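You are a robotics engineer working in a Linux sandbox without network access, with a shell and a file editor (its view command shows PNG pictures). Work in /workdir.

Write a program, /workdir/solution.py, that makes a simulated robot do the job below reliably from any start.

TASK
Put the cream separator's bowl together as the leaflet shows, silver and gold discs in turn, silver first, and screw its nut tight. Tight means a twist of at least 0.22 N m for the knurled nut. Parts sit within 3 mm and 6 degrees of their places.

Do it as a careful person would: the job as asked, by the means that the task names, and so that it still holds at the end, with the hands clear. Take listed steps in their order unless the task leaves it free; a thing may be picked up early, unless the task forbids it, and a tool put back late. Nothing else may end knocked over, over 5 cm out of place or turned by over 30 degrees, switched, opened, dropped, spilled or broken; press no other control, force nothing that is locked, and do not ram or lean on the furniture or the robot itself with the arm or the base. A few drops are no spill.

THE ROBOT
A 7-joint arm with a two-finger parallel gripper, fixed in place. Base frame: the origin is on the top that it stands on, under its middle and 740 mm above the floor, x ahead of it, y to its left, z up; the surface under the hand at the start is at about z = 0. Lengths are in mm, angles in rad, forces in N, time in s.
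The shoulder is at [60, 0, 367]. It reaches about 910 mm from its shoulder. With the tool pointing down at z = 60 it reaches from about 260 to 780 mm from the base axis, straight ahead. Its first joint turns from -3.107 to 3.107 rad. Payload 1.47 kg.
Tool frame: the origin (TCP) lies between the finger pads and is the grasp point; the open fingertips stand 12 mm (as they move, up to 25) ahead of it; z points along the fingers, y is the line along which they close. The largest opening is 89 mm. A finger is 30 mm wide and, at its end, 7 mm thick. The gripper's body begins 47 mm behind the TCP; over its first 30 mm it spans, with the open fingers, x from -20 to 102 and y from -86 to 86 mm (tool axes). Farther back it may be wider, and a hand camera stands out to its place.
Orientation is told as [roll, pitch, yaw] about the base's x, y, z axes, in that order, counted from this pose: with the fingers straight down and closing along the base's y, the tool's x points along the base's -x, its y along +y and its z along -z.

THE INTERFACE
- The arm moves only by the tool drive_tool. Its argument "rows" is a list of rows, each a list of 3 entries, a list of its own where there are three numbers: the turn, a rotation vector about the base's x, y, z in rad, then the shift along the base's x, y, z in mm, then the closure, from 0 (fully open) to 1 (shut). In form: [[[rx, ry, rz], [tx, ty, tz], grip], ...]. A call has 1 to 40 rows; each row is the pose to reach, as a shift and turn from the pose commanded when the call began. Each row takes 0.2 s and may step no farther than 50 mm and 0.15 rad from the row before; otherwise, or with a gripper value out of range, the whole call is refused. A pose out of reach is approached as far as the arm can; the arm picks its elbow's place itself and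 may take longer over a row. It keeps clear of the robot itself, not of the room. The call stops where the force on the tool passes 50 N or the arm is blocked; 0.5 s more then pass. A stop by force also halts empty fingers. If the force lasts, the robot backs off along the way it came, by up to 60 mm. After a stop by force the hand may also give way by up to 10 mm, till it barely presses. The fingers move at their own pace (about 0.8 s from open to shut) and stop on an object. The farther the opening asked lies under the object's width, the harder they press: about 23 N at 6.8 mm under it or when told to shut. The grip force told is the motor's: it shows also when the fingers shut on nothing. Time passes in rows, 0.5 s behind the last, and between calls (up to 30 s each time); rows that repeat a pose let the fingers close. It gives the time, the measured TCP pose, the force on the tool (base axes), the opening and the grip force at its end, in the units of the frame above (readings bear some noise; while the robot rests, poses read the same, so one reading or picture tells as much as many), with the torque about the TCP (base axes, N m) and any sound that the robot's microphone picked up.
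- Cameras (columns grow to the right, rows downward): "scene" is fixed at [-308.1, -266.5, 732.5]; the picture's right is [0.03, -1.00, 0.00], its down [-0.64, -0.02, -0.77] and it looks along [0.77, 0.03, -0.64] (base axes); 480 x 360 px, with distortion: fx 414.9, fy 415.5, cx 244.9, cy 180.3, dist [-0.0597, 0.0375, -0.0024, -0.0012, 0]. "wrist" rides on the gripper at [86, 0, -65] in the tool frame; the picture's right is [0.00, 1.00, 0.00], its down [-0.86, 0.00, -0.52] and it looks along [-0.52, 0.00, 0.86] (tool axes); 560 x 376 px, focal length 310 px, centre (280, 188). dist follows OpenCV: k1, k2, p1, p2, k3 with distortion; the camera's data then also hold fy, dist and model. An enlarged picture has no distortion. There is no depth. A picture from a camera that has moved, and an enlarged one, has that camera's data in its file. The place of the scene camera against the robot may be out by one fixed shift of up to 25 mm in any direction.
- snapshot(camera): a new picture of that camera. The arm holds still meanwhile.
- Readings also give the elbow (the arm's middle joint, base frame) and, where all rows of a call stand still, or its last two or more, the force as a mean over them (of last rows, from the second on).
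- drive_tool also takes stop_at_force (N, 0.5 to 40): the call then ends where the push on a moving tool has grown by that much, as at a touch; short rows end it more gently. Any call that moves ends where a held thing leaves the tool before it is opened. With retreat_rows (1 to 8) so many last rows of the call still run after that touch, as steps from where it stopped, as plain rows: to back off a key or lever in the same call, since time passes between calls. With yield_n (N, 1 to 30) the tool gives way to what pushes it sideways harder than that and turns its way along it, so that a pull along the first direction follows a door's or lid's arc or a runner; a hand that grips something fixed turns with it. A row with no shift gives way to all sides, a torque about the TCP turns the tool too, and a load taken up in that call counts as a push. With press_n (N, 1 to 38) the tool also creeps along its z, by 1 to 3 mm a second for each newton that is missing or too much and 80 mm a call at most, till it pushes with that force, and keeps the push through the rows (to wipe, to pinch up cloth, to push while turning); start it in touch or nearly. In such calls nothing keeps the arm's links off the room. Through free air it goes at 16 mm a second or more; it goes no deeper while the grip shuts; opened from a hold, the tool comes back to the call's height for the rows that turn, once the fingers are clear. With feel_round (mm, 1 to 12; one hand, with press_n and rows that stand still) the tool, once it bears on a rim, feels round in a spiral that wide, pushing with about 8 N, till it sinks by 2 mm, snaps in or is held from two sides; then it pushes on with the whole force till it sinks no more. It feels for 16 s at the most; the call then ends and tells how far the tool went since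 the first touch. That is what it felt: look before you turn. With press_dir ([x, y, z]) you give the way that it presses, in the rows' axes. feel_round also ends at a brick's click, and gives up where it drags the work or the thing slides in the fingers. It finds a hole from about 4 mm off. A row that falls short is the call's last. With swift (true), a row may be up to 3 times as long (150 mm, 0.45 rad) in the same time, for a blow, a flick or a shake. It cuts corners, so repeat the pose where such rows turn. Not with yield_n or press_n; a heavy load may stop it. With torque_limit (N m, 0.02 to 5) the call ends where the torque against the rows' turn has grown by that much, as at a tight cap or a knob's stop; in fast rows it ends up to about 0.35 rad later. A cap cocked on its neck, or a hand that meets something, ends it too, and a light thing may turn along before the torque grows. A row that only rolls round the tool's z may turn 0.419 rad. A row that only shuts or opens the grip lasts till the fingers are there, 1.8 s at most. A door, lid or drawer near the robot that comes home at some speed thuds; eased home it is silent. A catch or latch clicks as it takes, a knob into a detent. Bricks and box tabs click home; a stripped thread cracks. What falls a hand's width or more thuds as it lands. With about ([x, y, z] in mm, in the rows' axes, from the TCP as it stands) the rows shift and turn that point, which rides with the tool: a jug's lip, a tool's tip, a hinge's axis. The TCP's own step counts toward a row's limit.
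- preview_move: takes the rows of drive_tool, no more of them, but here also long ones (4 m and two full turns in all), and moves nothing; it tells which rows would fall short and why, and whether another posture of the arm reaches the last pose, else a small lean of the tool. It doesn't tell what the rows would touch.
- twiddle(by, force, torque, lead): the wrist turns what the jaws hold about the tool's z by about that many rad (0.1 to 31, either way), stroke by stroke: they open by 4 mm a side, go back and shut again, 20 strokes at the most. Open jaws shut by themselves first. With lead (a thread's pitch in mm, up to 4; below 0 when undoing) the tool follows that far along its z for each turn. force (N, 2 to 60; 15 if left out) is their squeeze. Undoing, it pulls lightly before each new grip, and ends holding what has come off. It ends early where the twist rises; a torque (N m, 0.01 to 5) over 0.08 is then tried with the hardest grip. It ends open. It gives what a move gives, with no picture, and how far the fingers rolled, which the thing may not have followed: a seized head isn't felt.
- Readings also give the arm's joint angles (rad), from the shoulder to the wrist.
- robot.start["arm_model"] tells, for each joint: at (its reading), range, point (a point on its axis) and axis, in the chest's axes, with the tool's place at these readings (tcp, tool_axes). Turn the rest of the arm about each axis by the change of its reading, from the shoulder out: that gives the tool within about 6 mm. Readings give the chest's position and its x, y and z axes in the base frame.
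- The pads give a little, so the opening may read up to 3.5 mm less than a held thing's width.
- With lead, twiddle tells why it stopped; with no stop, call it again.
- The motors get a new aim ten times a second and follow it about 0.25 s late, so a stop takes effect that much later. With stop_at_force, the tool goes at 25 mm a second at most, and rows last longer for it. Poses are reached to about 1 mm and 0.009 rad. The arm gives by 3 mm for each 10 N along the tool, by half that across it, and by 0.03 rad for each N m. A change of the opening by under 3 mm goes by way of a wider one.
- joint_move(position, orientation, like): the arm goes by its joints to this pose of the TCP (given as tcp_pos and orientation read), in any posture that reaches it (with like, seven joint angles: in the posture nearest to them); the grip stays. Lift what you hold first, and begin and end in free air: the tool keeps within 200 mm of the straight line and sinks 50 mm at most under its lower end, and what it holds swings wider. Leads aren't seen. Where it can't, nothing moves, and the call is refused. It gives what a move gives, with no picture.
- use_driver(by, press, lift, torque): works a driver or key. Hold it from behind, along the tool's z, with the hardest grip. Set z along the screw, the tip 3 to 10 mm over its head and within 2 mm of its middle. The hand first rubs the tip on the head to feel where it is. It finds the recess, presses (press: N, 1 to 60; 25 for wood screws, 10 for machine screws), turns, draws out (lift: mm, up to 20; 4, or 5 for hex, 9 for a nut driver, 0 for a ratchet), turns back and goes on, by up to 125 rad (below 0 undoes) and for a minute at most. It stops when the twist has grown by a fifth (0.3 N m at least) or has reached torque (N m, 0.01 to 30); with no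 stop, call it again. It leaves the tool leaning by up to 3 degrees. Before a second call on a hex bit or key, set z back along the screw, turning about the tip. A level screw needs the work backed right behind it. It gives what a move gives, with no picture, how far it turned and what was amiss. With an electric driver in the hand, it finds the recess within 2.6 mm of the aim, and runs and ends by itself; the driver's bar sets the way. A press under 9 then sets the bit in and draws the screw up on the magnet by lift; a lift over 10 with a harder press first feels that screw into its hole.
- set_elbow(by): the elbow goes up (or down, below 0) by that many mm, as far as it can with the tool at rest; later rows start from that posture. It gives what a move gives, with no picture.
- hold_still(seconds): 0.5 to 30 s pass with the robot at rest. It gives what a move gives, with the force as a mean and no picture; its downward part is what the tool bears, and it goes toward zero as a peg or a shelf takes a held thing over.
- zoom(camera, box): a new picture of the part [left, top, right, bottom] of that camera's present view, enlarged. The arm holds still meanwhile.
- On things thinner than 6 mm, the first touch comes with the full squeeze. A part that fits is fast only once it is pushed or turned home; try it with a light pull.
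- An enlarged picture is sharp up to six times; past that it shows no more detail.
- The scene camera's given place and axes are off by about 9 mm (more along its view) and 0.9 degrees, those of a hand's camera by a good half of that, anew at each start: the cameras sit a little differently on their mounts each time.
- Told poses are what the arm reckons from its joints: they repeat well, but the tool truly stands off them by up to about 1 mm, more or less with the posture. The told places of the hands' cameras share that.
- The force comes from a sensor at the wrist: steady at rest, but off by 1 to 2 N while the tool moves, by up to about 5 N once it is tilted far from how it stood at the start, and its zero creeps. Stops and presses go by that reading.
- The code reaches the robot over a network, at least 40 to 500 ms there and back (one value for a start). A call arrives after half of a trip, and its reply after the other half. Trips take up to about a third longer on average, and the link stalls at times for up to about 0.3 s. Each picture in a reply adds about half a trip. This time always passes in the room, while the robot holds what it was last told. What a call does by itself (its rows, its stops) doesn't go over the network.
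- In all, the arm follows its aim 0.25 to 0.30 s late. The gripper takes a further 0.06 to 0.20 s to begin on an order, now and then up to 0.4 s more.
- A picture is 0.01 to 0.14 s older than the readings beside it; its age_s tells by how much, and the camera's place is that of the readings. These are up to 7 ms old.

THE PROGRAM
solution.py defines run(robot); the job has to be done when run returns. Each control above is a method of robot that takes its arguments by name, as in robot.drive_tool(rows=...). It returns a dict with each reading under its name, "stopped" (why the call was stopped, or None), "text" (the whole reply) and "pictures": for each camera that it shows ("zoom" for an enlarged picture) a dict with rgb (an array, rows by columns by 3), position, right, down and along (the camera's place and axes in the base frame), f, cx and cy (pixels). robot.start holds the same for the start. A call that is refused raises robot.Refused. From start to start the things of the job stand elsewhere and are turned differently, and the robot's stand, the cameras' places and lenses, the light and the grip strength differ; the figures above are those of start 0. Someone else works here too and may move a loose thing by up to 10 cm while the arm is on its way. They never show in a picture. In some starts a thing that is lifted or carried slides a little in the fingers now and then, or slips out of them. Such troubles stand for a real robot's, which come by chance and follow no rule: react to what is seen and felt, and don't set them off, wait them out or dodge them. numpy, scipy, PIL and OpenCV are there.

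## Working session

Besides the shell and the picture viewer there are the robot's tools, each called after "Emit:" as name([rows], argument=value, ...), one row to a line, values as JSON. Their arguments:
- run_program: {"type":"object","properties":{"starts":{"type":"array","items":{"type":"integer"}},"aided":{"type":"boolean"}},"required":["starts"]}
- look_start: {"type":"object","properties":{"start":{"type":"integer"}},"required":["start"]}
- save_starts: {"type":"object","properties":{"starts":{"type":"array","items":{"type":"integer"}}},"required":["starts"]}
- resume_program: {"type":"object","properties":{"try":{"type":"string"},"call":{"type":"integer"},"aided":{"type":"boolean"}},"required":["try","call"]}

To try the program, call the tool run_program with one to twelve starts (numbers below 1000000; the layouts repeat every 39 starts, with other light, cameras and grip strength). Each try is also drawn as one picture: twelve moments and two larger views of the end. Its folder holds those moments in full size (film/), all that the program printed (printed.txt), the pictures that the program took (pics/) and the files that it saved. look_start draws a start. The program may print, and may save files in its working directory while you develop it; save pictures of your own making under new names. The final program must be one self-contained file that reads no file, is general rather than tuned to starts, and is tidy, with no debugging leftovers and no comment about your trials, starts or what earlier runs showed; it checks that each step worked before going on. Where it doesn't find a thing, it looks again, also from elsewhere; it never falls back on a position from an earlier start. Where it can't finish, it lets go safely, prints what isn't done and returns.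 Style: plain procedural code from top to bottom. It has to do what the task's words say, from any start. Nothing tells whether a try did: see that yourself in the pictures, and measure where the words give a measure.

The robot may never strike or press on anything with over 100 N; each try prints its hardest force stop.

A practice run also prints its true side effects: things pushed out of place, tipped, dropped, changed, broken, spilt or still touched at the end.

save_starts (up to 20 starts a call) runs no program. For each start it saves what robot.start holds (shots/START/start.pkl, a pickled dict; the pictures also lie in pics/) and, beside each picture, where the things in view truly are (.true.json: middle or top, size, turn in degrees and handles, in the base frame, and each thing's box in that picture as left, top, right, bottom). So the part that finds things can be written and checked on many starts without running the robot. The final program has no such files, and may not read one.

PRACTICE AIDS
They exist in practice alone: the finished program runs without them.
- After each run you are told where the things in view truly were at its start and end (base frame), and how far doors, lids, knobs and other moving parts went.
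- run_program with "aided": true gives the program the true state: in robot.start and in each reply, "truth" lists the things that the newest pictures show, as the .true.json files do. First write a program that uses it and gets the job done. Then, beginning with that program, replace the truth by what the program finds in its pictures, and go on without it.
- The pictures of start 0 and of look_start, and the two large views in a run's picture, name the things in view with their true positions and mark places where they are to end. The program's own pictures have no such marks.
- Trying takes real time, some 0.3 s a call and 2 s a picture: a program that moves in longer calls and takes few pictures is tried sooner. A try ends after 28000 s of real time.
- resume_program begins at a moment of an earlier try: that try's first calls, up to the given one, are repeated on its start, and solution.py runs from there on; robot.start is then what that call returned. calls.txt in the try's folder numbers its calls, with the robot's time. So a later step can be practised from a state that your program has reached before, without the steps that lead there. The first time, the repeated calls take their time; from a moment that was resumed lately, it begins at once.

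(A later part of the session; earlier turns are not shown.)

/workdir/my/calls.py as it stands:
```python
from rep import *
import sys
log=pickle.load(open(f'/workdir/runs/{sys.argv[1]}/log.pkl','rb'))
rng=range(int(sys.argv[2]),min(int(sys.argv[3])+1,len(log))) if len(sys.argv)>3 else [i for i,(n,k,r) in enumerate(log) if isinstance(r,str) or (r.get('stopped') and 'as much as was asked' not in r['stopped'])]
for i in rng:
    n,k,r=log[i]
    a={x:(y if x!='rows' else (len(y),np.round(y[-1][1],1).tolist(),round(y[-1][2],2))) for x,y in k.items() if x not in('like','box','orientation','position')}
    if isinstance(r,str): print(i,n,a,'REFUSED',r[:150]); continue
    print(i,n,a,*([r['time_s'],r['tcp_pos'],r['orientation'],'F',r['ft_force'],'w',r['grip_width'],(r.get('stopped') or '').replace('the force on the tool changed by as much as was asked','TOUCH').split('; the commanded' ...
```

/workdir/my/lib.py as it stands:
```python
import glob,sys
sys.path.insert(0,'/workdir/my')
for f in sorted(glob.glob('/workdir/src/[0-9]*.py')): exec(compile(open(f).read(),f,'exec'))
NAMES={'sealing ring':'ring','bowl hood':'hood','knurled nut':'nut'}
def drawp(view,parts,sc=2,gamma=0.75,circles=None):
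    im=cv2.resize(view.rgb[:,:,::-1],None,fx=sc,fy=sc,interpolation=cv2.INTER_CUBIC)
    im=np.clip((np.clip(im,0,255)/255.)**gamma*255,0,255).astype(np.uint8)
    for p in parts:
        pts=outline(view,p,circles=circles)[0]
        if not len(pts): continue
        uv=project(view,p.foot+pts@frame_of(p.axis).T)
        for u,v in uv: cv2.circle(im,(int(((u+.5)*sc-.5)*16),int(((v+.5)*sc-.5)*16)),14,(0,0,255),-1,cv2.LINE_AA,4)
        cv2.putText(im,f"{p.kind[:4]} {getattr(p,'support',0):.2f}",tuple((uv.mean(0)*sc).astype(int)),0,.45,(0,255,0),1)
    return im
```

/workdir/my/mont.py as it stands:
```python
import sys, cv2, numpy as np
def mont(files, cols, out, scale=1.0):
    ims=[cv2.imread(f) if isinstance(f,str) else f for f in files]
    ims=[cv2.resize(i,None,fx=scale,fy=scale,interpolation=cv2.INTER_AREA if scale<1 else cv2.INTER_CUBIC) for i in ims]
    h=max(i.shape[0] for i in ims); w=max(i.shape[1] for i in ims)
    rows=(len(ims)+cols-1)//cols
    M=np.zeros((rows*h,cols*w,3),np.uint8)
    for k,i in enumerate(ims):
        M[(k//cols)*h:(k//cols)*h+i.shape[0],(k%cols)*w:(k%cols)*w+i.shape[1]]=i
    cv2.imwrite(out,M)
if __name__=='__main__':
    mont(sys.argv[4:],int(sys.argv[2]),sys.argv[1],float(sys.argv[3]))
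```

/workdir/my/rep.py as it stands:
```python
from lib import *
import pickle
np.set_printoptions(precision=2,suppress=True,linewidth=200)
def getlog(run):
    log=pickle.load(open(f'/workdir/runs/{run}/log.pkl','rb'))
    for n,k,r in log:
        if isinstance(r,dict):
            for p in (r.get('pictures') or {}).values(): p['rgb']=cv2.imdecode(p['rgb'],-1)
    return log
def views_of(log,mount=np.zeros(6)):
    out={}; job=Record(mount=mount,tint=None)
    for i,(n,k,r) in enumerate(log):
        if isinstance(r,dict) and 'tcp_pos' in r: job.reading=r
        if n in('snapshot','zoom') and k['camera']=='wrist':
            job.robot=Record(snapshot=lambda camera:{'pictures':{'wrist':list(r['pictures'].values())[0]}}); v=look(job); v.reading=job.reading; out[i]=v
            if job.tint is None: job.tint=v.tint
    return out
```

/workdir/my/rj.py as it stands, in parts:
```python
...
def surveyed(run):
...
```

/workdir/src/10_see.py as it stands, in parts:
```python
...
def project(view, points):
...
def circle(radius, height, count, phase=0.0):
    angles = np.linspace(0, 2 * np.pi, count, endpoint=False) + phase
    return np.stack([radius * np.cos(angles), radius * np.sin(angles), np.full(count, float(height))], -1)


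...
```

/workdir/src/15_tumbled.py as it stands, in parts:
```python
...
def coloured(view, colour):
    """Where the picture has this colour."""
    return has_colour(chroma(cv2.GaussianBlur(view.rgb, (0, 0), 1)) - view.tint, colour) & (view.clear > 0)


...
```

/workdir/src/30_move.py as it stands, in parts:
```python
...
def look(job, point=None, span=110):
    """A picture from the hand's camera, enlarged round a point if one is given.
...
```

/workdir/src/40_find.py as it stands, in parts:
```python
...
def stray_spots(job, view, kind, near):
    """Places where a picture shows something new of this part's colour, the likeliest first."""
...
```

```bash
cd /workdir/runs; for s in 18 19 20 21; do echo == $s; grep -v "held moved\|close\|spindle" 018_start$s/out.txt | cut -c1-150; done; cd ../my; python3 calls.py 018_start19 | cut -c1-260
```

```text
== 18
[10] mount [ 1.   5.8 -7.7  4.3  0.1 -1.4] base [218.9 341.9  -0. ] 15 20.8
[13] pick nut at [435.6 478.    0. ] cost 0.2 depth 0.0 grasp (9, 0, 5.5, 0.0) z [ 0.  0. -1.]
[17]    short 0.2 width 33.7 F [-0.3, 0.5, 0.4]
[19] PRETEND
[22] set down at [ 50. 450.   0.] cost 60.9 z [-0.55  0.   -0.83] axis [-0.06 -0.49 -0.87]
[24]    lowest 0.4 w 33.7 stopped in row 13: the force on the tool changed 
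[25]    rolled [51.7, 461.3, 31.8] w 33.7 F [0.0, 0.2, -0.3] None
[25] LEFT nut [ 51. 457.  22.] 33.7 None
[34]    examine nut [ 50. 453.  24.] (array([ 48.7, 442.7,   4.9]), array([-0.  , -0.01, -1.  ]), 0.89)
[37] pick nut at [ 48.7 442.8  14.1] cost 54.3 depth 0.0 grasp (7, 10, 3, 2.6) z [-0.52  0.   -0.86]
[42]    short -0.4 width 34.0 F [-0.3, 0.6, 0.4]
[47] set down at [-10. 480.   0.] cost 51.9 z [ 0.78  0.   -0.62] axis [-0.7  -0.7  -0.12]
[49]    lowest 44.7 w 0.0 stopped in row 1: the held thing left the tool; t
[49] LEFT nut [ -6. 485.  63.] 0.0 stopped in row 1: the held thing left the tool; the commanded pose is now the measured one
[58]    examine nut [-11. 480.  24.] (array([ 23.2, 507.2,   5.5]), array([ 0.  , -0.01,  1.  ]), 0.88)
[64]    examine nut [ 23. 507.  20.] (array([ 23. , 507. ,   4.7]), array([-0.01, -0.  , -1.  ]), 0.87)
[67]    doubtful hood [324. 318.  -0.] 0.63
[67] pick nut at [ 23.  507.1  14.1] cost 54.3 depth 0.0 grasp (7, 10, 3, 2.6) z [-0.52  0.   -0.86]
[72]    short -0.6 width 34.0 F [0.4, 0.2, 0.6]
[77] set down at [-10. 480.   0.] cost 52.0 z [ 0.78  0.   -0.62] axis [-0.7  -0.7  -0.12]
[79]    lowest 3.9 w 34.0 stopped in row 12: the force on the tool changed 
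[80]    rolled [8.3, 498.9, 26.2] w 34.0 F [-2.3, -4.6, 7.8] None
[80] LEFT nut [ -3. 488.  22.] 34.0 None
[89]    examine nut [ -8. 483.  24.] (array([ -6.3, 484.1,  14.6]), array([-0.72, -0.69,  0.03]), 0.94)
[92]    doubtful silver disc [143. 545.  24.] 0.49
[92]    doubtful gold disc [213. 611.  24.] 0.5
[92]    found silver disc [140. 542.  25.] 0.79
[92] pick nut at [ -1.2 488.9  16.8] cost 6.5 depth 0.0 grasp (7, 0, 9, 1.4) z [-0.14 -0.16 -0.98]
[97]    short -0.4 width 33.1 F [-0.1, 0.3, -0.5]
[102] set down at [ 50. 450.   0.] cost 7.5 z [ 0.78  0.   -0.62] axis [-0.52 -0.05  0.85]
[104]    lowest 3.6 w 33.1 stopped in row 13: the force on the tool changed 
[105]    rolled [62.4, 450.4, 26.4] w 33.1 F [0.5, -1.5, 0.3] stopped in row 4: the force on the tool changed by as much as wa
[105] LEFT nut [ 55. 450.  12.] 33.1 stopped in row 4: the force on the tool changed by as much as was asked; the commanded pose now lies on the row's
[114]    examine nut [ 51. 450.  24.] (array([ 55.4, 449.3,   5. ]), array([-0., -0., -1.]), 0.87)
[117] pick nut at [ 56.  450.2   0. ] cost 1.1 depth 0.0 grasp (9, 0, 5.5, 0.0) z [ 0.  0. -1.]
[121]    short 0.8 width 32.8 F [0.1, 0.2, -0.4]
[129]    nut on [220.3, 341.0, 153.7] [219.9 341.3 126.6] [-0.1, -0.2, -0.2] 32.4 stopped in row 6: the force on the tool changed by as much as was as
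[130]    pull [220.3, 341.0, 153.7] [-0.3, -0.2, -0.7] stopped in row 4: the force on the tool changed by as much a
[130] Stopped: caught. Not put on: ring, distributor, silver disc, gold disc, silver disc, gold disc, silver disc, gold disc, silver disc, gold disc, 
== 19
[10] mount [-4.1  4.7 -3.1 -3.6 -1.7 -1.4] base [183.8 367.   -0. ] 15 20.2
[13] pick nut at [177.6 178.   -0. ] cost 33.1 depth 0.0 grasp (9, 0, 5.5, 0.0) z [ 0.  0. -1.]
[17]    short -0.8 width 33.6 F [0.1, -0.1, 0.2]
[19] PRETEND
[22] set down at [-70. 330.   0.] cost 61.3 z [-0.55  0.   -0.83] axis [-0.49 -0.23 -0.84]
[23]    lowest 61.4 w 0.0 stopped in row 8: the held thing left the tool; t
[23] LEFT nut [-66. 331.  82.] 0.0 stopped in row 8: the held thing left the tool; the commanded pose is now the measured one
[33]    examine nut [-70. 329.  24.] None
[48]    detour [203. -14. 300.] 585.3 [922.]
[55]    examine nut [ -56. -230.   20.] None
[56] REFUSED joint_move it found no way there; nothing moved
[59] REFUSED joint_move it found no way there; nothing moved
[62] REFUSED joint_move it found no way there; nothing moved
[64]    examine nut [ -95. -244.   20.] None
[64]    detour [ 35.  17. 363.] 539.8 [1037.2]
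[65] REFUSED joint_move it found no way there; nothing moved
[73]    examine nut [194. 298.  20.] None
[75]    detour [ 105. -142.  436.] 1087.5 [1132.8]
[76] REFUSED joint_move it found no way there; nothing moved
[80]    detour [ 64. -81. 412.] 724.5 [770.8]
[81] REFUSED joint_move it found no way there; nothing moved
[83]    examine nut [  12. -281.   20.] None
[85] REFUSED joint_move it found no way there; nothing moved
[88] REFUSED joint_move it found no way there; nothing moved
[91] REFUSED joint_move it found no way there; nothing moved
[93]    examine nut [ 141. -203.   24.] None
[93]    detour [ 81. -38. 393.] 510.2 [936.4]
[94] REFUSED joint_move it found no way there; nothing moved
[97] REFUSED joint_move it found no way there; nothing moved
[100] REFUSED joint_move it found no way there; nothing moved
[103] REFUSED joint_move it found no way there; nothing moved
[105]    examine nut [ -24. -130.   20.] (array([ -53.7, -140.6,   14.8]), array([-0.17,  0.98,  0.11]), 0.36)
[105]    detour [ 48.  51. 362.] 694.5 [1166.5]
[106] REFUSED joint_move it found no way there; nothing moved
[108]    detour [ 48.  51. 362.] 694.5 [1166.5]
[109] REFUSED joint_move it found no way there; nothing moved
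[111]    detour [ 48.  51. 362.] 694.5 [1166.5]
[112] REFUSED joint_move it found no way there; nothing moved
[114]    examine nut [434. -72.  20.] None
[114]    detour [  70. -115.  448.] 384.3 [402.8]
[117]    detour [174.  -9. 432.] 399.3 [949.2]
[118] REFUSED joint_move it found no way there; nothing moved
[129]    detour [120.  -8. 371.] 379.6 [953.8]
[130] REFUSED joint_move it found no way there; nothing moved
[132]    detour [113.  -4. 360.] 525.7 [939.8]
[133] REFUSED joint_move it found no way there; nothing moved
[135]    detour [113.  -4. 360.] 525.3 [939.7]
[136] REFUSED joint_move it found no way there; nothing moved
[138]    examine nut [ -39. -245.   20.] None
[138]    detour [ 50.  -0. 425.] 132.1 [1191.7]
[139] REFUSED joint_move it found no way there; nothing moved
[141]    detour [ 50.  -0. 425.] 132.1 [1191.7]
[142] REFUSED joint_move it found no way there; nothing moved
[144]    detour [109.  -4. 428.] 331.3 [864.1]
[145] REFUSED joint_move it found no way there; nothing moved
[147]    examine nut [ -75. -210.   20.] None
[147]    detour [139. 275. 368.] 207.0 [227.]
[150]    detour [182. -67. 300.] 704.5 [914.9]
[157]    examine nut [   3. -254.   20.] None
[157]    detour [ 74.  -3. 362.] 550.9 [1369.4]
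[158] REFUSED joint_move it found no way there; nothing moved
[160]    detour [173. -43. 377.] 829.2 [1610.9]
[165]    examine nut [190. 298.  20.] None
[167] Stopped: the nut was not found. Not put on: ring, distributor, silver disc, gold disc, silver disc, gold disc, silver disc, gold disc, silver di
== 20
[12] mount [-3.8  6.8  4.7 -2.  -4.9 -3. ] base [ 549.5 -309.5   -0. ] 15 29.7
[15] pick nut at [ 582.8 -433.    -0. ] cost 0.2 depth 0.0 grasp (9, 0, 5.5, 0.0) z [ 0.  0. -1.]
[19]    short -0.3 width 34.1 F [-0.3, -0.4, 0.4]
[21] PRETEND
[24] set down at [ 350. -390.    0.] cost 61.0 z [-0.55  0.   -0.83] axis [-0.44  0.32 -0.84]
[26]    lowest -0.5 w 34.1 stopped in row 13: the force on the tool changed
[27]    rolled [363.6, -399.0, 32.3] w 34.1 F [0.2, -0.1, -0.7] None
[27] LEFT nut [ 357. -394.   21.] 34.1 None
[36]    examine nut [ 353. -392.   24.] (array([ 347.8, -386.8,    7.6]), array([0.  , 0.01, 1.  ]), 0.95)
[39] pick nut at [ 347.8 -386.7   14.1] cost 54.3 depth 0.0 grasp (7, 10, 3, 2.6) z [-0.52  0.   -0.86]
[44]    short -0.2 width 32.9 F [0.2, -0.2, 0.3]
[49] set down at [ 350. -390.    0.] cost 52.0 z [ 0.78  0.   -0.62] axis [-0.71 -0.69 -0.13]
[51]    lowest 2.6 w 32.4 stopped in row 13: the force on the tool changed 
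[52]    rolled [367.2, -373.3, 25.1] w 32.4 F [-3.1, -2.2, 7.5] None
[52] LEFT nut [ 356. -384.   21.] 32.4 None
[62]    examine nut [ 351. -389.   24.] (array([ 349.2, -383.7,   16.8]), array([-0.71, -0.71,  0.  ]), 0.98)
[65] pick nut at [ 354.1 -378.7   16.8] cost 8.8 depth 0.0 grasp (7, 0, 9, 1.6) z [ 0.03  0.05 -1.  ]
[70]    short 0.1 width 33.6 F [-0.3, 0.0, 0.5]
[75] set down at [ 290. -330.    0.] cost 12.8 z [ 0.89  0.   -0.45] axis [-0.47  0.12  0.87]
[77]    lowest 2.3 w 33.6 stopped in row 13: the force on the tool changed 
[78]    rolled [303.2, -333.1, 22.8] w 33.6 F [0.4, 0.6, 0.6] stopped in row 4: the force on the tool changed by as much as w
[78] LEFT nut [ 294. -330.   10.] 33.6 stopped in row 4: the force on the tool changed by as much as was asked; the commanded pose now lies on the row
[88]    examine nut [ 290. -329.   24.] (array([ 294.5, -330.7,    7.2]), array([-0.01,  0.01, -1.  ]), 0.98)
[91] pick nut at [ 294.9 -330.7    0. ] cost 1.6 depth 0.0 grasp (9, 0, 5.5, 0.0) z [ 0.  0. -1.]
[95]    short -0.3 width 32.9 F [-0.1, 0.0, 0.1]
[103]    nut on [549.8, -309.9, 143.7] [ 550.6 -310.3  117.1] [1.2, -0.9, -0.3] 32.4 
[107] set down at [ 290. -330.    0.] cost 60.5 z [-0.55  0.   -0.83] axis [-0.29  0.37 -0.88]
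[109]    lowest 0.9 w 32.4 stopped in row 14: the force on the tool changed 
[110]    rolled [297.1, -341.8, 32.8] w 32.4 F [0.3, -0.3, -0.6] None
[110] LEFT nut [ 294. -336.   22.] 32.4 None
[119]    examine nut [ 292. -333.   24.] (array([ 289. , -327.2,    8.4]), array([ 0., -0.,  1.]), 0.95)
[122]    doubtful gold disc [271. -85.  24.] 0.7
[122] pick nut at [ 289.  -327.2   14.1] cost 54.3 depth 0.0 grasp (7, 10, 3, 2.6) z [-0.52  0.   -0.86]
[127]    short 1.0 width 32.9 F [0.2, -0.1, 0.2]
[132] set down at [ 350. -390.    0.] cost 51.9 z [ 0.78  0.   -0.62] axis [-0.71 -0.7  -0.13]
[134]    lowest 3.0 w 32.4 stopped in row 14: the force on the tool changed 
[135]    rolled [367.1, -373.6, 25.1] w 32.4 F [-3.6, -2.1, 7.7] None
[135] LEFT nut [ 356. -385.   21.] 32.4 None
[145]    examine nut [ 351. -390.   24.] (array([ 348.9, -384. ,   17. ]), array([0.74, 0.68, 0.01]), 0.97)
[148]    found gold disc [271. -88.  25.] 0.73
[148] pick nut at [ 354.1 -379.2   17. ] cost 8.9 depth 0.0 grasp (7, 0, 9, 1.6) z [ 0.02  0.19 -0.98]
[153]    short 0.1 width 33.1 F [0.1, 0.1, 0.0]
[158] set down at [ 350. -390.    0.] cost 9.9 z [ 0.78  0.   -0.62] axis [-0.44 -0.41  0.8 ]
[160]    lowest -0.5 w 33.1 stopped in row 13: the force on the tool changed
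[161]    rolled [359.1, -381.6, 25.3] w 33.1 F [0.0, 0.5, 0.7] stopped in row 4: the force on the tool changed by as much as w
[161] LEFT nut [ 353. -387.   10.] 33.1 stopped in row 4: the force on the tool changed by as much as was asked; the commanded pose now lies on the ro
[171]    examine nut [ 350. -390.   24.] (array([ 356., -383.,    7.]), array([-0.02,  0.01, -1.  ]), 0.96)
[174] pick nut at [ 356.3 -383.2    0. ] cost 0.7 depth 0.0 grasp (9, 0, 5.5, 0.0) z [ 0.  0. -1.]
[178]    short 0.4 width 33.1 F [-0.2, 0.6, 0.4]
[186]    nut on [550.1, -310.2, 153.3] [ 551.6 -311.2  127.4] [2.0, -2.3, -1.4] 33.1 stopped in row 6: the force on the tool changed by as much as was
[187]    pull [549.4, -309.3, 153.2] [0.2, -0.4, -0.9] stopped in row 3: the force on the tool changed by as much a
[187] Stopped: caught. Not put on: ring, distributor, silver disc, gold disc, silver disc, gold disc, silver disc, gold disc, silver disc, gold disc, 
== 21
[10] mount [ 0.2  0.2  4.4 -5.  -3.3 -7.2] base [390.5 129.4  -0. ] 15 25.5
[13] pick nut at [ 599.1 -111.3    0. ] cost 0.9 depth 0.0 grasp (9, 0, 5.5, 0.0) z [ 0.  0. -1.]
[17]    short 0.3 width 32.8 F [-0.2, 0.2, 0.4]
[19] PRETEND
[22] set down at [470. 240.   0.] cost 60.9 z [-0.55  0.   -0.83] axis [-0.51 -0.23 -0.83]
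[24]    lowest 0.5 w 32.5 stopped in row 13: the force on the tool changed 
[25]    rolled [481.5, 245.6, 33.3] w 32.5 F [-0.8, 0.2, -0.6] None
[25] LEFT nut [477. 243.  22.] 32.5 None
[34]    examine nut [474. 241.  24.] (array([469. , 238.8,   9. ]), array([-0.01,  0.01, -1.  ]), 0.99)
[37]    doubtful necked disc [293.  82.   0.] 0.68
[37]    found necked disc [292.  82.  -0.] 0.66
[37] pick nut at [469.1 238.8  14.1] cost 54.3 depth 0.0 grasp (7, 10, 3, 2.6) z [-0.52  0.   -0.86]
[42]    short -0.1 width 33.5 F [-0.4, 0.0, 0.4]
[47] set down at [440. 300.   0.] cost 51.9 z [ 0.78  0.   -0.62] axis [-0.84  0.53 -0.09]
[49]    lowest 6.1 w 33.5 stopped in row 13: the force on the tool changed 
[50]    rolled [459.4, 287.2, 26.9] w 33.5 F [-5.9, 0.5, 10.8] None
[50] LEFT nut [447. 296.  24.] 33.5 None
[59]    examine nut [441. 299.  24.] (array([439.8, 292.7,  17.9]), array([ 0.82, -0.57,  0.  ]), 0.98)
[62] pick nut at [445.6 288.6  16.8] cost 5.0 depth 0.0 grasp (7, 0, 9, 1.2) z [-0.36  0.04 -0.93]
[67]    short 0.0 width 33.5 F [0.9, 0.0, -0.8]
[72] set down at [440. 300.   0.] cost 4.6 z [ 0.78  0.   -0.62] axis [-0.15  0.19  0.97]
[74]    lowest 8.3 w 33.5 stopped in row 11: the force on the tool changed 
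[74] LEFT nut [441. 298.  12.] 33.5 stopped in row 11: the force on the tool changed by as much as was asked; the commanded pose now lies on the row's
[83]    examine nut [440. 300.  24.] (array([441.3, 298.6,   8.5]), array([-0.01,  0.02, -1.  ]), 0.95)
[86] pick nut at [440.6 298.3   0. ] cost 0.7 depth 0.0 grasp (9, 0, 5.5, 0.0) z [ 0.  0. -1.]
[90]    short 0.5 width 33.2 F [0.0, 0.3, -0.2]
[98]    nut on [389.6, 129.9, 143.7] [390.1 129.3 116.7] [0.5, 0.4, -0.7] 33.2 
[102] set down at [380. 300.   0.] cost 57.7 z [ 0.89  0.   -0.45] axis [-0.73  0.52 -0.44]
[104]    lowest 1.1 w 32.5 stopped in row 14: the force on the tool changed 
[105]    rolled [398.5, 287.7, 26.4] w 32.5 F [-1.6, -0.8, 2.9] None
[105] LEFT nut [389. 294.  21.] 32.5 None
[114]    examine nut [384. 298.  24.] (array([367.3, 310.1,   8.9]), array([ 0.02, -0.  ,  1.  ]), 0.96)
[117] pick nut at [367.5 310.1  14.1] cost 54.8 depth 0.0 grasp (7, 10, 3, 2.6) z [-0.52  0.   -0.86]
[122]    short 0.3 width 33.5 F [-0.5, -0.1, 2.1]
[127] set down at [470. 300.   0.] cost 51.9 z [ 0.78  0.   -0.62] axis [-0.26  0.95 -0.14]
[129]    lowest 3.5 w 33.5 stopped in row 13: the force on the tool changed 
[130]    rolled [475.8, 276.6, 27.1] w 33.5 F [-1.9, 2.6, 9.2] None
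[130] LEFT nut [473. 292.  22.] 33.5 None
[139]    examine nut [471. 298.  24.] (array([468.1, 294.9,  17.9]), array([ 0.25, -0.97, -0.02]), 0.98)
[142] pick nut at [469.8 288.   16.8] cost 8.0 depth 0.0 grasp (7, 0, 9, -1.0) z [ 0.52 -0.06 -0.85]
[147]    short 0.7 width 33.5 F [0.2, -0.7, 1.7]
[152] set down at [260. 270.   0.] cost 6.6 z [-0.55  0.   -0.83] axis [-0.41 -0.18  0.89]
[154]    lowest 2.0 w 33.5 stopped in row 13: the force on the tool changed 
[155]    rolled [271.5, 274.8, 28.9] w 33.5 F [0.1, -0.4, 0.9] stopped in row 4: the force on the tool changed by as much as w
[155] LEFT nut [264. 271.  10.] 33.5 stopped in row 4: the force on the tool changed by as much as was asked; the commanded pose now lies on the row's
[164]    examine nut [261. 270.  24.] (array([267.3, 272.6,   9.1]), array([0.02, 0.  , 1.  ]), 0.96)
[167] pick nut at [266.6 272.3   0. ] cost 2.4 depth 0.0 grasp (9, 0, 5.5, 0.0) z [ 0.  0. -1.]
[171]    short -0.1 width 32.5 F [0.5, 0.3, 0.2]
[179]    nut on [389.1, 129.9, 153.0] [390.6 129.4 126.3] [0.4, 0.0, 0.6] 32.5 stopped in row 5: the force on the tool changed by as much as was asked
[180]    pull [389.1, 129.8, 153.0] [0.1, 0.0, 0.2] stopped in row 3: the force on the tool changed by as much a
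[180] Stopped: caught. Not put on: ring, distributor, silver disc, gold disc, silver disc, gold disc, silver disc, gold disc, silver disc, gold disc, 
23 drive_tool {'rows': (8, [-1.8, -0.8, -180.0], 1.0)} 41.5 [-62.2, 333.4, 92.0] [0.003, -0.588, -2.709] F [-0.9, 1.3, -0.6] w 0.0 stopped in row 8: the held thing left the tool 
50 joint_move {} 90.6 [35.8, -178.7, 208.1] [-0.005, 0.243, -2.105] F [0.4, -1.0, 0.2] w 88.3 the force on the tool passed its limit at 81 N (the readings are from after the stop) 
52 joint_move {} 91.8 [26.0, -181.7, 207.9] [-0.033, 0.185, -2.14] F [0.2, -0.7, 0.2] w 88.3 the force on the tool passed its limit at 50 N (the readings are from after the stop) 
54 joint_move {} 93.0 [20.5, -182.5, 207.2] [-0.045, 0.161, -2.148] F [-0.1, -0.8, -0.1] w 88.3 the force on the tool passed its limit at 50 N (the readings are from after the stop) 
56 joint_move {} REFUSED it found no way there; nothing moved
57 drive_tool {'rows': (30, [-13.5, 0.8, -15.5], 0.0)} 97.8 [20.1, -182.0, 207.3] [-0.035, 0.143, -2.422] F [1.0, 1.8, 1.5] w 88.3 stopped in row 5: the force on the tool passed its limit at 50 N (the readings are from after the stop) 
59 joint_move {} REFUSED it found no way there; nothing moved
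60 drive_tool {'rows': (31, [-14.4, 0.5, -17.1], 0.0)} 100.2 [20.0, -182.2, 206.4] [-0.028, 0.142, -2.543] F [0.5, -1.0, -0.5] w 88.3 stopped in row 3: the force on the tool passed its limit at 50 N (the readings are from after the stop) 
62 joint_move {} REFUSED it found no way there; nothing moved
63 drive_tool {'rows': (31, [-14.7, 0.6, -16.8], 0.0)} 101.7 [19.8, -182.1, 208.5] [0.008, 0.113, -2.646] F [2.2, 4.3, 3.7] w 88.3 stopped in row 3: the force on the tool passed its limit at 50 N (the readings are from after the stop) 
65 joint_move {} REFUSED it found no way there; nothing moved
68 joint_move {} 110.7 [224.4, -107.7, 310.4] [0.155, 0.044, 2.956] F [-2.2, 1.6, 1.8] w 88.3 the force on the tool passed its limit at 50 N (the readings are from after the stop) 
70 joint_move {} 112.3 [218.4, -121.7, 316.3] [0.201, 0.064, 2.995] F [0.3, -0.1, 0.2] w 88.3 the force on the tool passed its limit at 52 N (the readings are from after the stop) 
72 joint_move {} 113.7 [217.9, -124.3, 316.3] [0.225, 0.066, 2.998] F [-0.1, -0.3, 0.0] w 88.3 the force on the tool passed its limit at 56 N (the readings are from after the stop) 
74 joint_move {} 118.3 [216.9, -130.4, 328.2] [0.286, 0.023, 3.016] F [-2.1, 0.7, 0.3] w 88.3 the force on the tool passed its limit at 55 N (the readings are from after the stop) 
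76 joint_move {} REFUSED it found no way there; nothing moved
77 drive_tool {'rows': (27, [-144.8, -73.3, -73.4], 0.0)} 120.1 [205.9, -138.9, 325.7] [0.331, 0.131, 2.8] F [0.7, -0.8, 0.2] w 88.3 stopped in row 5: the force on the tool passed its limit at 58 N (the readings are from after the stop) 
79 joint_move {} 123.0 [144.6, -203.4, 308.0] [-0.012, 0.185, 1.246] F [0.5, 0.0, 0.2] w 88.3 the force on the tool passed its limit at 64 N (the readings are from after the stop) 
81 joint_move {} REFUSED it found no way there; nothing moved
82 drive_tool {'rows': (21, [-160.5, -38.2, -89.8], 0.0)} 124.3 [140.8, -203.4, 306.2] [-0.005, 0.18, 1.201] F [0.0, 0.1, 0.5] w 88.3 stopped in row 2: the force on the tool passed its limit at 50 N (the readings are from after the stop) 
85 joint_move {} REFUSED it found no way there; nothing moved
88 joint_move {} REFUSED it found no way there; nothing moved
91 joint_move {} REFUSED it found no way there; nothing moved
94 joint_move {} REFUSED it found no way there; nothing moved
97 joint_move {} REFUSED it found no way there; nothing moved
100 joint_move {} REFUSED it found no way there; nothing moved
103 joint_move {} REFUSED it found no way there; nothing moved
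106 joint_move {} REFUSED it found no way there; nothing moved
109 joint_move {} REFUSED it found no way there; nothing moved
112 joint_move {} REFUSED it found no way there; nothing moved
118 joint_move {} REFUSED it found no way there; nothing moved
130 joint_move {} REFUSED it found no way there; nothing moved
133 joint_move {} REFUSED it found no way there; nothing moved
136 joint_move {} REFUSED it found no way there; nothing moved
139 joint_move {} REFUSED it found no way there; nothing moved
142 joint_move {} REFUSED it found no way there; nothing moved
145 joint_move {} REFUSED it found no way there; nothing moved
152 joint_move {} 208.6 [37.5, -204.4, 214.7] [0.035, 0.129, -1.619] F [4.3, 3.4, 2.7] w 88.3 the force on the tool passed its limit at 50 N (the readings are from after the stop) 
154 joint_move {} 209.9 [20.6, -199.2, 212.2] [-0.044, 0.101, -1.576] F [1.2, -3.3, -9.8] w 88.3 the force on the tool passed its limit at 50 N (the readings are from after the stop) 
156 joint_move {} 211.4 [6.2, -198.1, 209.9] [-0.141, 0.07, -1.525] F [0.9, 3.4, -4.1] w 88.3 the force on the tool passed its limit at 60 N (the readings are from after the stop) 
158 joint_move {} REFUSED it found no way there; nothing moved
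```

View /workdir/runs/018_start19/film.png

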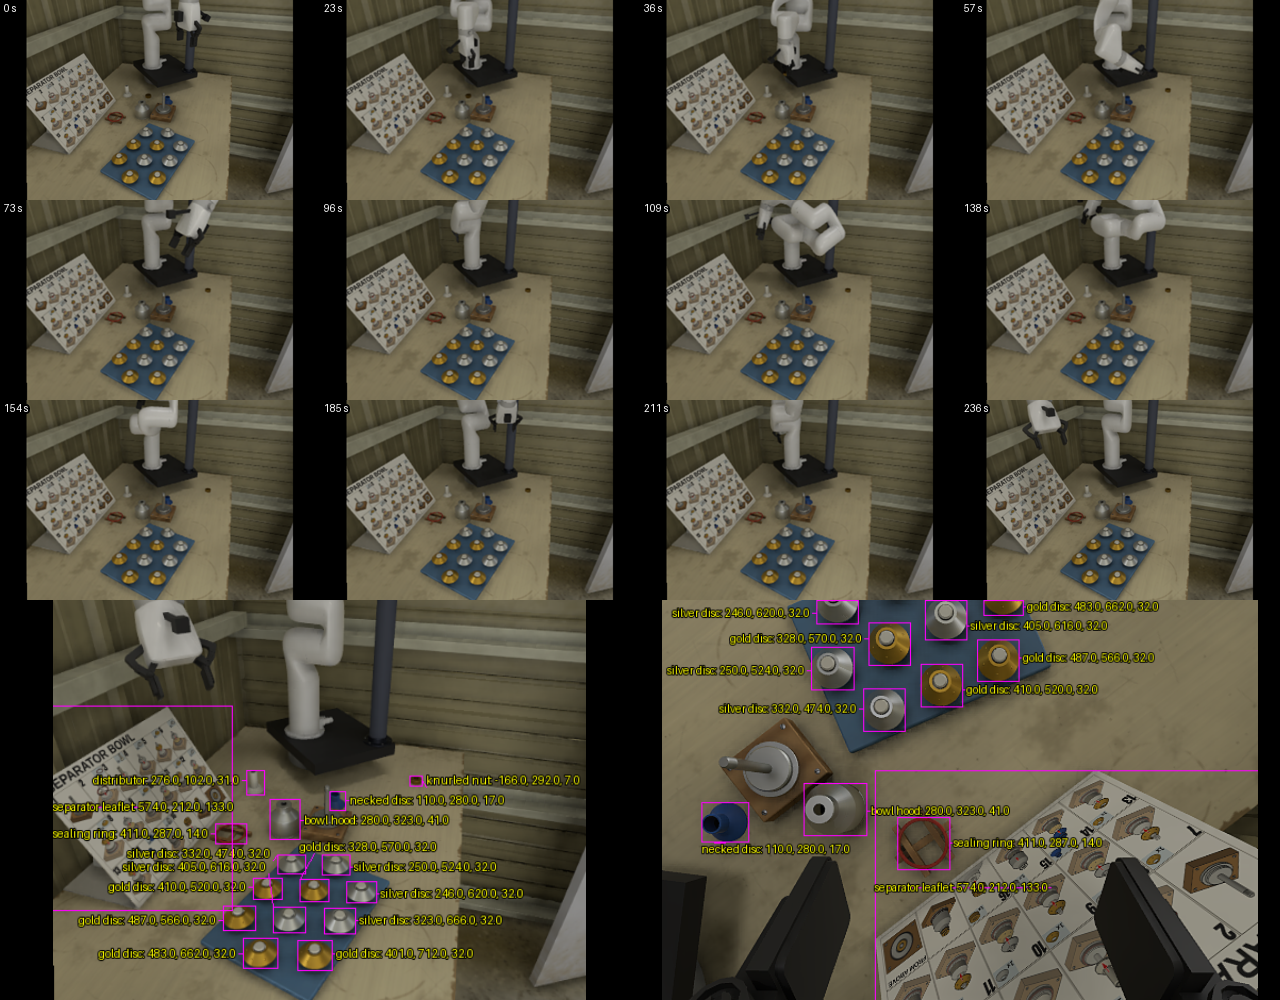

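```bash
cd /workdir/my && cat > t9.py <<'E'
from rj import *
log,job,views=surveyed('018_start19')
ims=[]
for i,(n,k,r) in enumerate(log):
    if n=='snapshot' and i>33:
        job.reading=log[i-1][2] if isinstance(log[i-1][2],dict) else job.reading
        job.robot=Record(snapshot=lambda camera:r); v=look(job)
        im=v.rgb[:,:,::-1].astype(np.uint8).copy(); im[coloured(v,'gold')]=(255,0,255)
        sp=stray_spots(job,v,'nut',np.array([-70,329,24.]))
        for s in sp[:3]: cv2.circle(im,tuple(project(v,s).astype(int)),15,(0,0,255),2)
        cv2.circle(im,tuple(project(v,np.array([-166,292,7.])).astype(int)),15,(0,255,0),2)
        ims.append(im); print(i,v.position.round(),[s.round() for s in sp[:3]])
mont(ims,3,'m1.png',.8)
E
python3 t9.py
```

```text
36 [-64. 326. 504.] []
38 [-67. 323. 503.] []
40 [185. 361. 503.] []
42 [247. 527. 504.] []
44 [275. 627. 504.] []
46 [-46. 530. 503.] []
48 [-43. 211. 503.] [array([ -56., -230.,   20.]), array([ -95., -244.,   20.])]
67 [287. -81. 392.] [array([194., 298.,  20.])]
75 [ 302. -117.  396.] [array([  12., -281.,   20.])]
96 [ 156. -230.  450.] [array([ -24., -130.,   20.]), array([434., -72.,  20.])]
117 [ 150. -218.  503.] [array([ -29., -131.,   20.])]
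121 [187. 362. 503.] []
123 [248. 527. 502.] []
125 [275. 626. 503.] []
127 [-44. 530. 503.] []
129 [-43. 211. 503.] [array([ -39., -245.,   20.]), array([ -75., -210.,   20.])]
150 [278. 109. 503.] [array([190., 298.,  20.]), array([   3., -254.,   20.])]
167 [461. 358. 503.] []
```

View /workdir/my/m1.png

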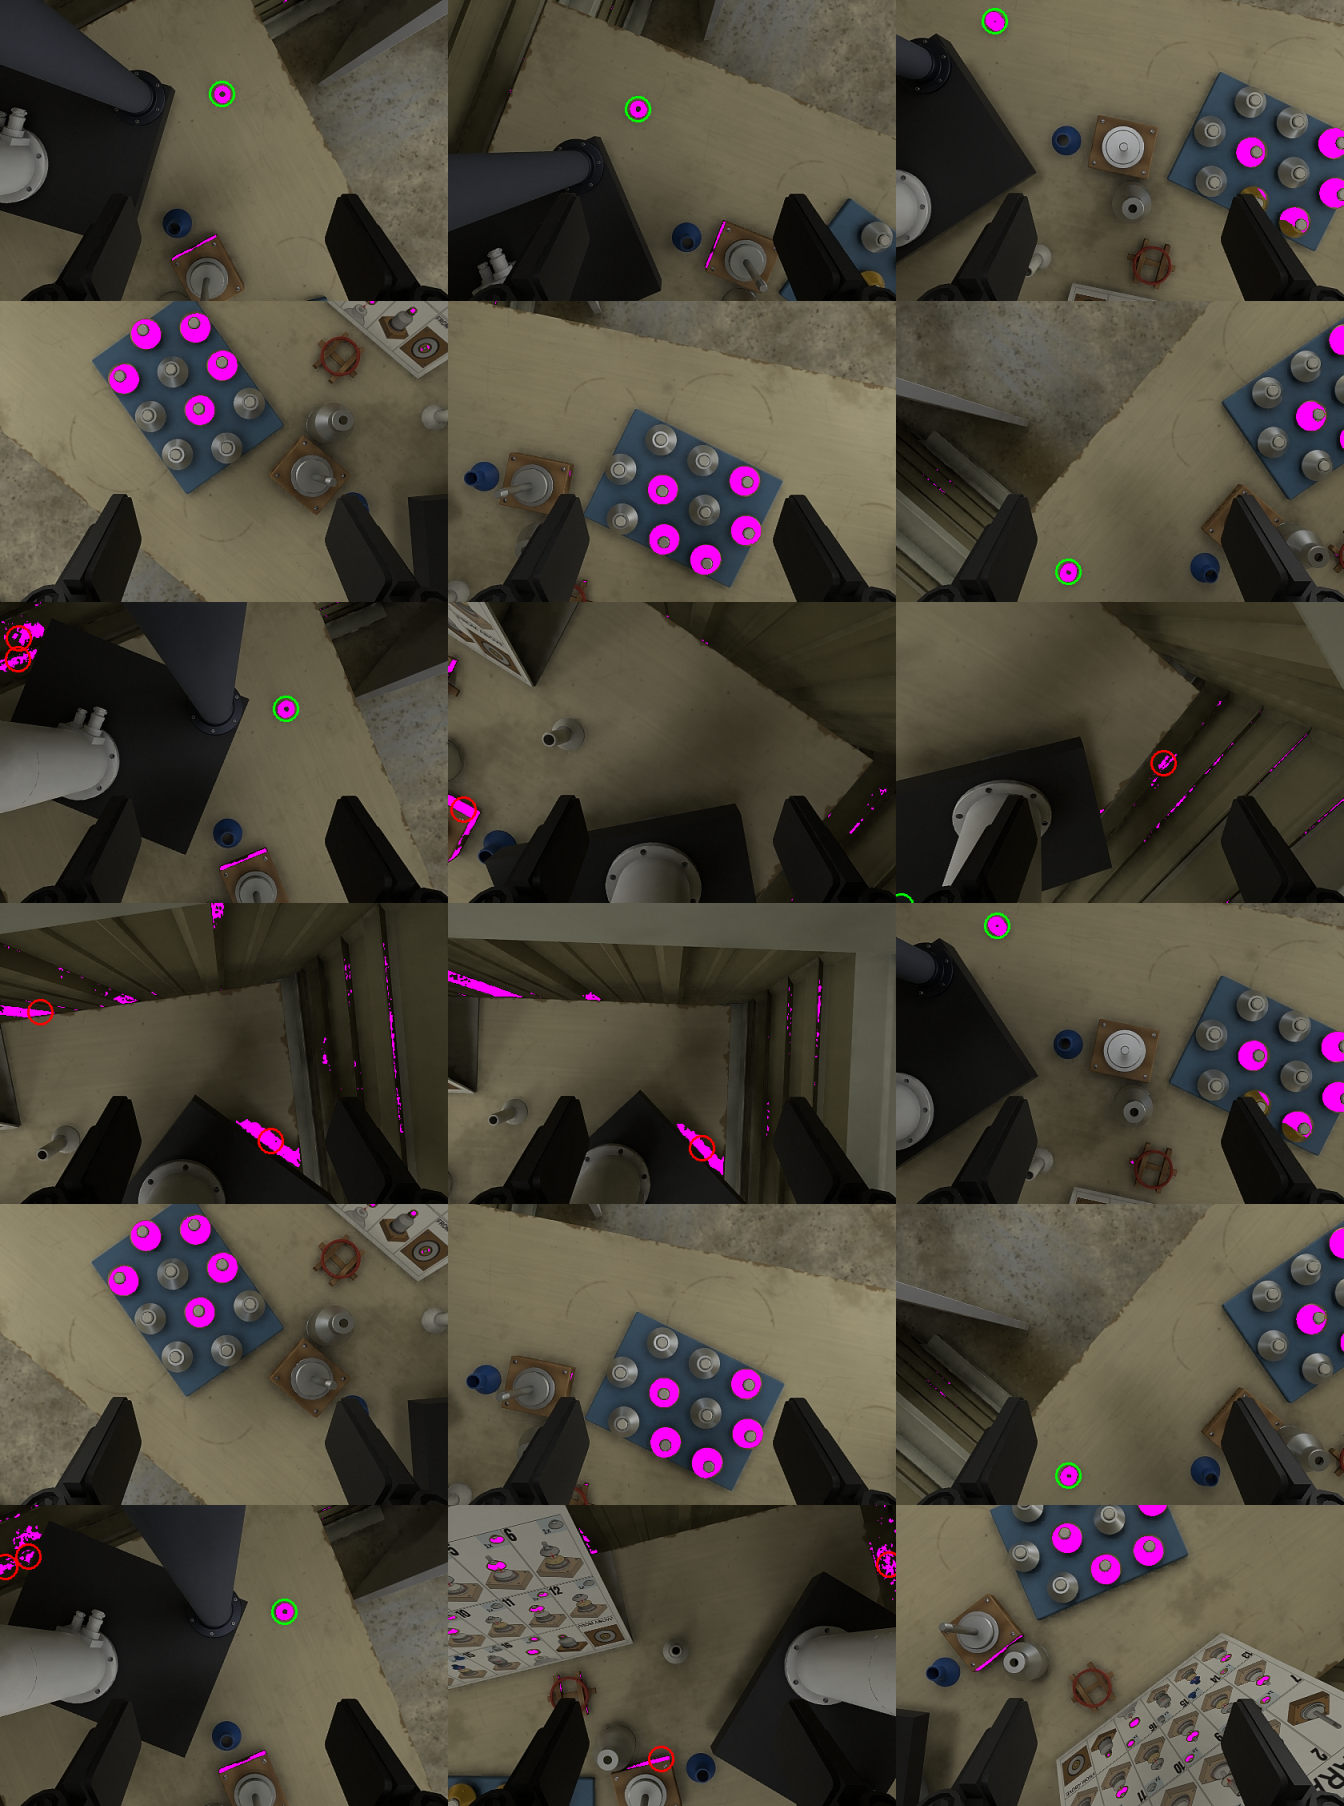

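```bash
cd /workdir/my && cat > t9.py <<'E'
from rj import *
log,job,views=surveyed('018_start19')
for i,(n,k,r) in enumerate(log):
    if n=='snapshot' and i in (36,42,48,67,75,96,117,150):
        job.reading=log[i-1][2] if isinstance(log[i-1][2],dict) else job.reading
        job.robot=Record(snapshot=lambda camera:r); v=look(job)
        ref=np.percentile(v.rgb[...,0][v.clear>0],80)
        out=[]
        for col in ('gold','blue','red'):
            m=coloured(v,col).astype(np.uint8); c,lab,st,ce=cv2.connectedComponentsWithStats(m)
            out.append(col+str([(int(st[j,4]),round(float(np.median(v.rgb.max(-1)[lab==j])/ref),2)) for j in range(1,c) if st[j,4]>90][:7]))
        print(i,ref,*out)
E
python3 t9.py; grep -h "detour" ../runs/015*/out.txt | head -30 | cut -c1-80
```

```text
36 114.0 gold[(310, 1.01), (157, 0.23)] blue[(767, 0.4)] red[]
42 130.0 gold[(891, 0.71), (902, 0.72), (894, 0.67), (863, 0.75), (867, 0.59)] blue[] red[(699, 0.62)]
48 104.0 gold[(528, 0.21), (371, 0.19), (333, 1.08), (233, 0.25)] blue[(775, 0.47)] red[]
67 93.0 gold[(96, 0.33), (665, 0.35)] blue[(500, 0.55)] red[]
75 86.0 gold[(144, 0.27)] blue[] red[]
96 81.0 gold[(222, 0.35), (158, 0.23), (577, 0.23), (147, 0.19), (1327, 0.3)] blue[] red[]
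117 93.0 gold[(845, 0.23), (106, 0.23), (911, 0.28)] blue[] red[]
150 111.0 gold[(411, 0.18), (135, 0.86), (210, 0.24)] blue[(807, 0.44)] red[(444, 0.67)]
    return all(swing_to(job, *stop) for stop in detour(job, angles) + [(tcp, too
    return all(swing_to(job, *stop) for stop in detour(job, angles) + [(tcp, too
[47]    detour [502. -22. 218.] 0.8 [6.9]
[621]    detour [432. 429. 315.] 1.5 [30.]
[2]    detour [388. 164. 393.] 0.8 [3.8]
```

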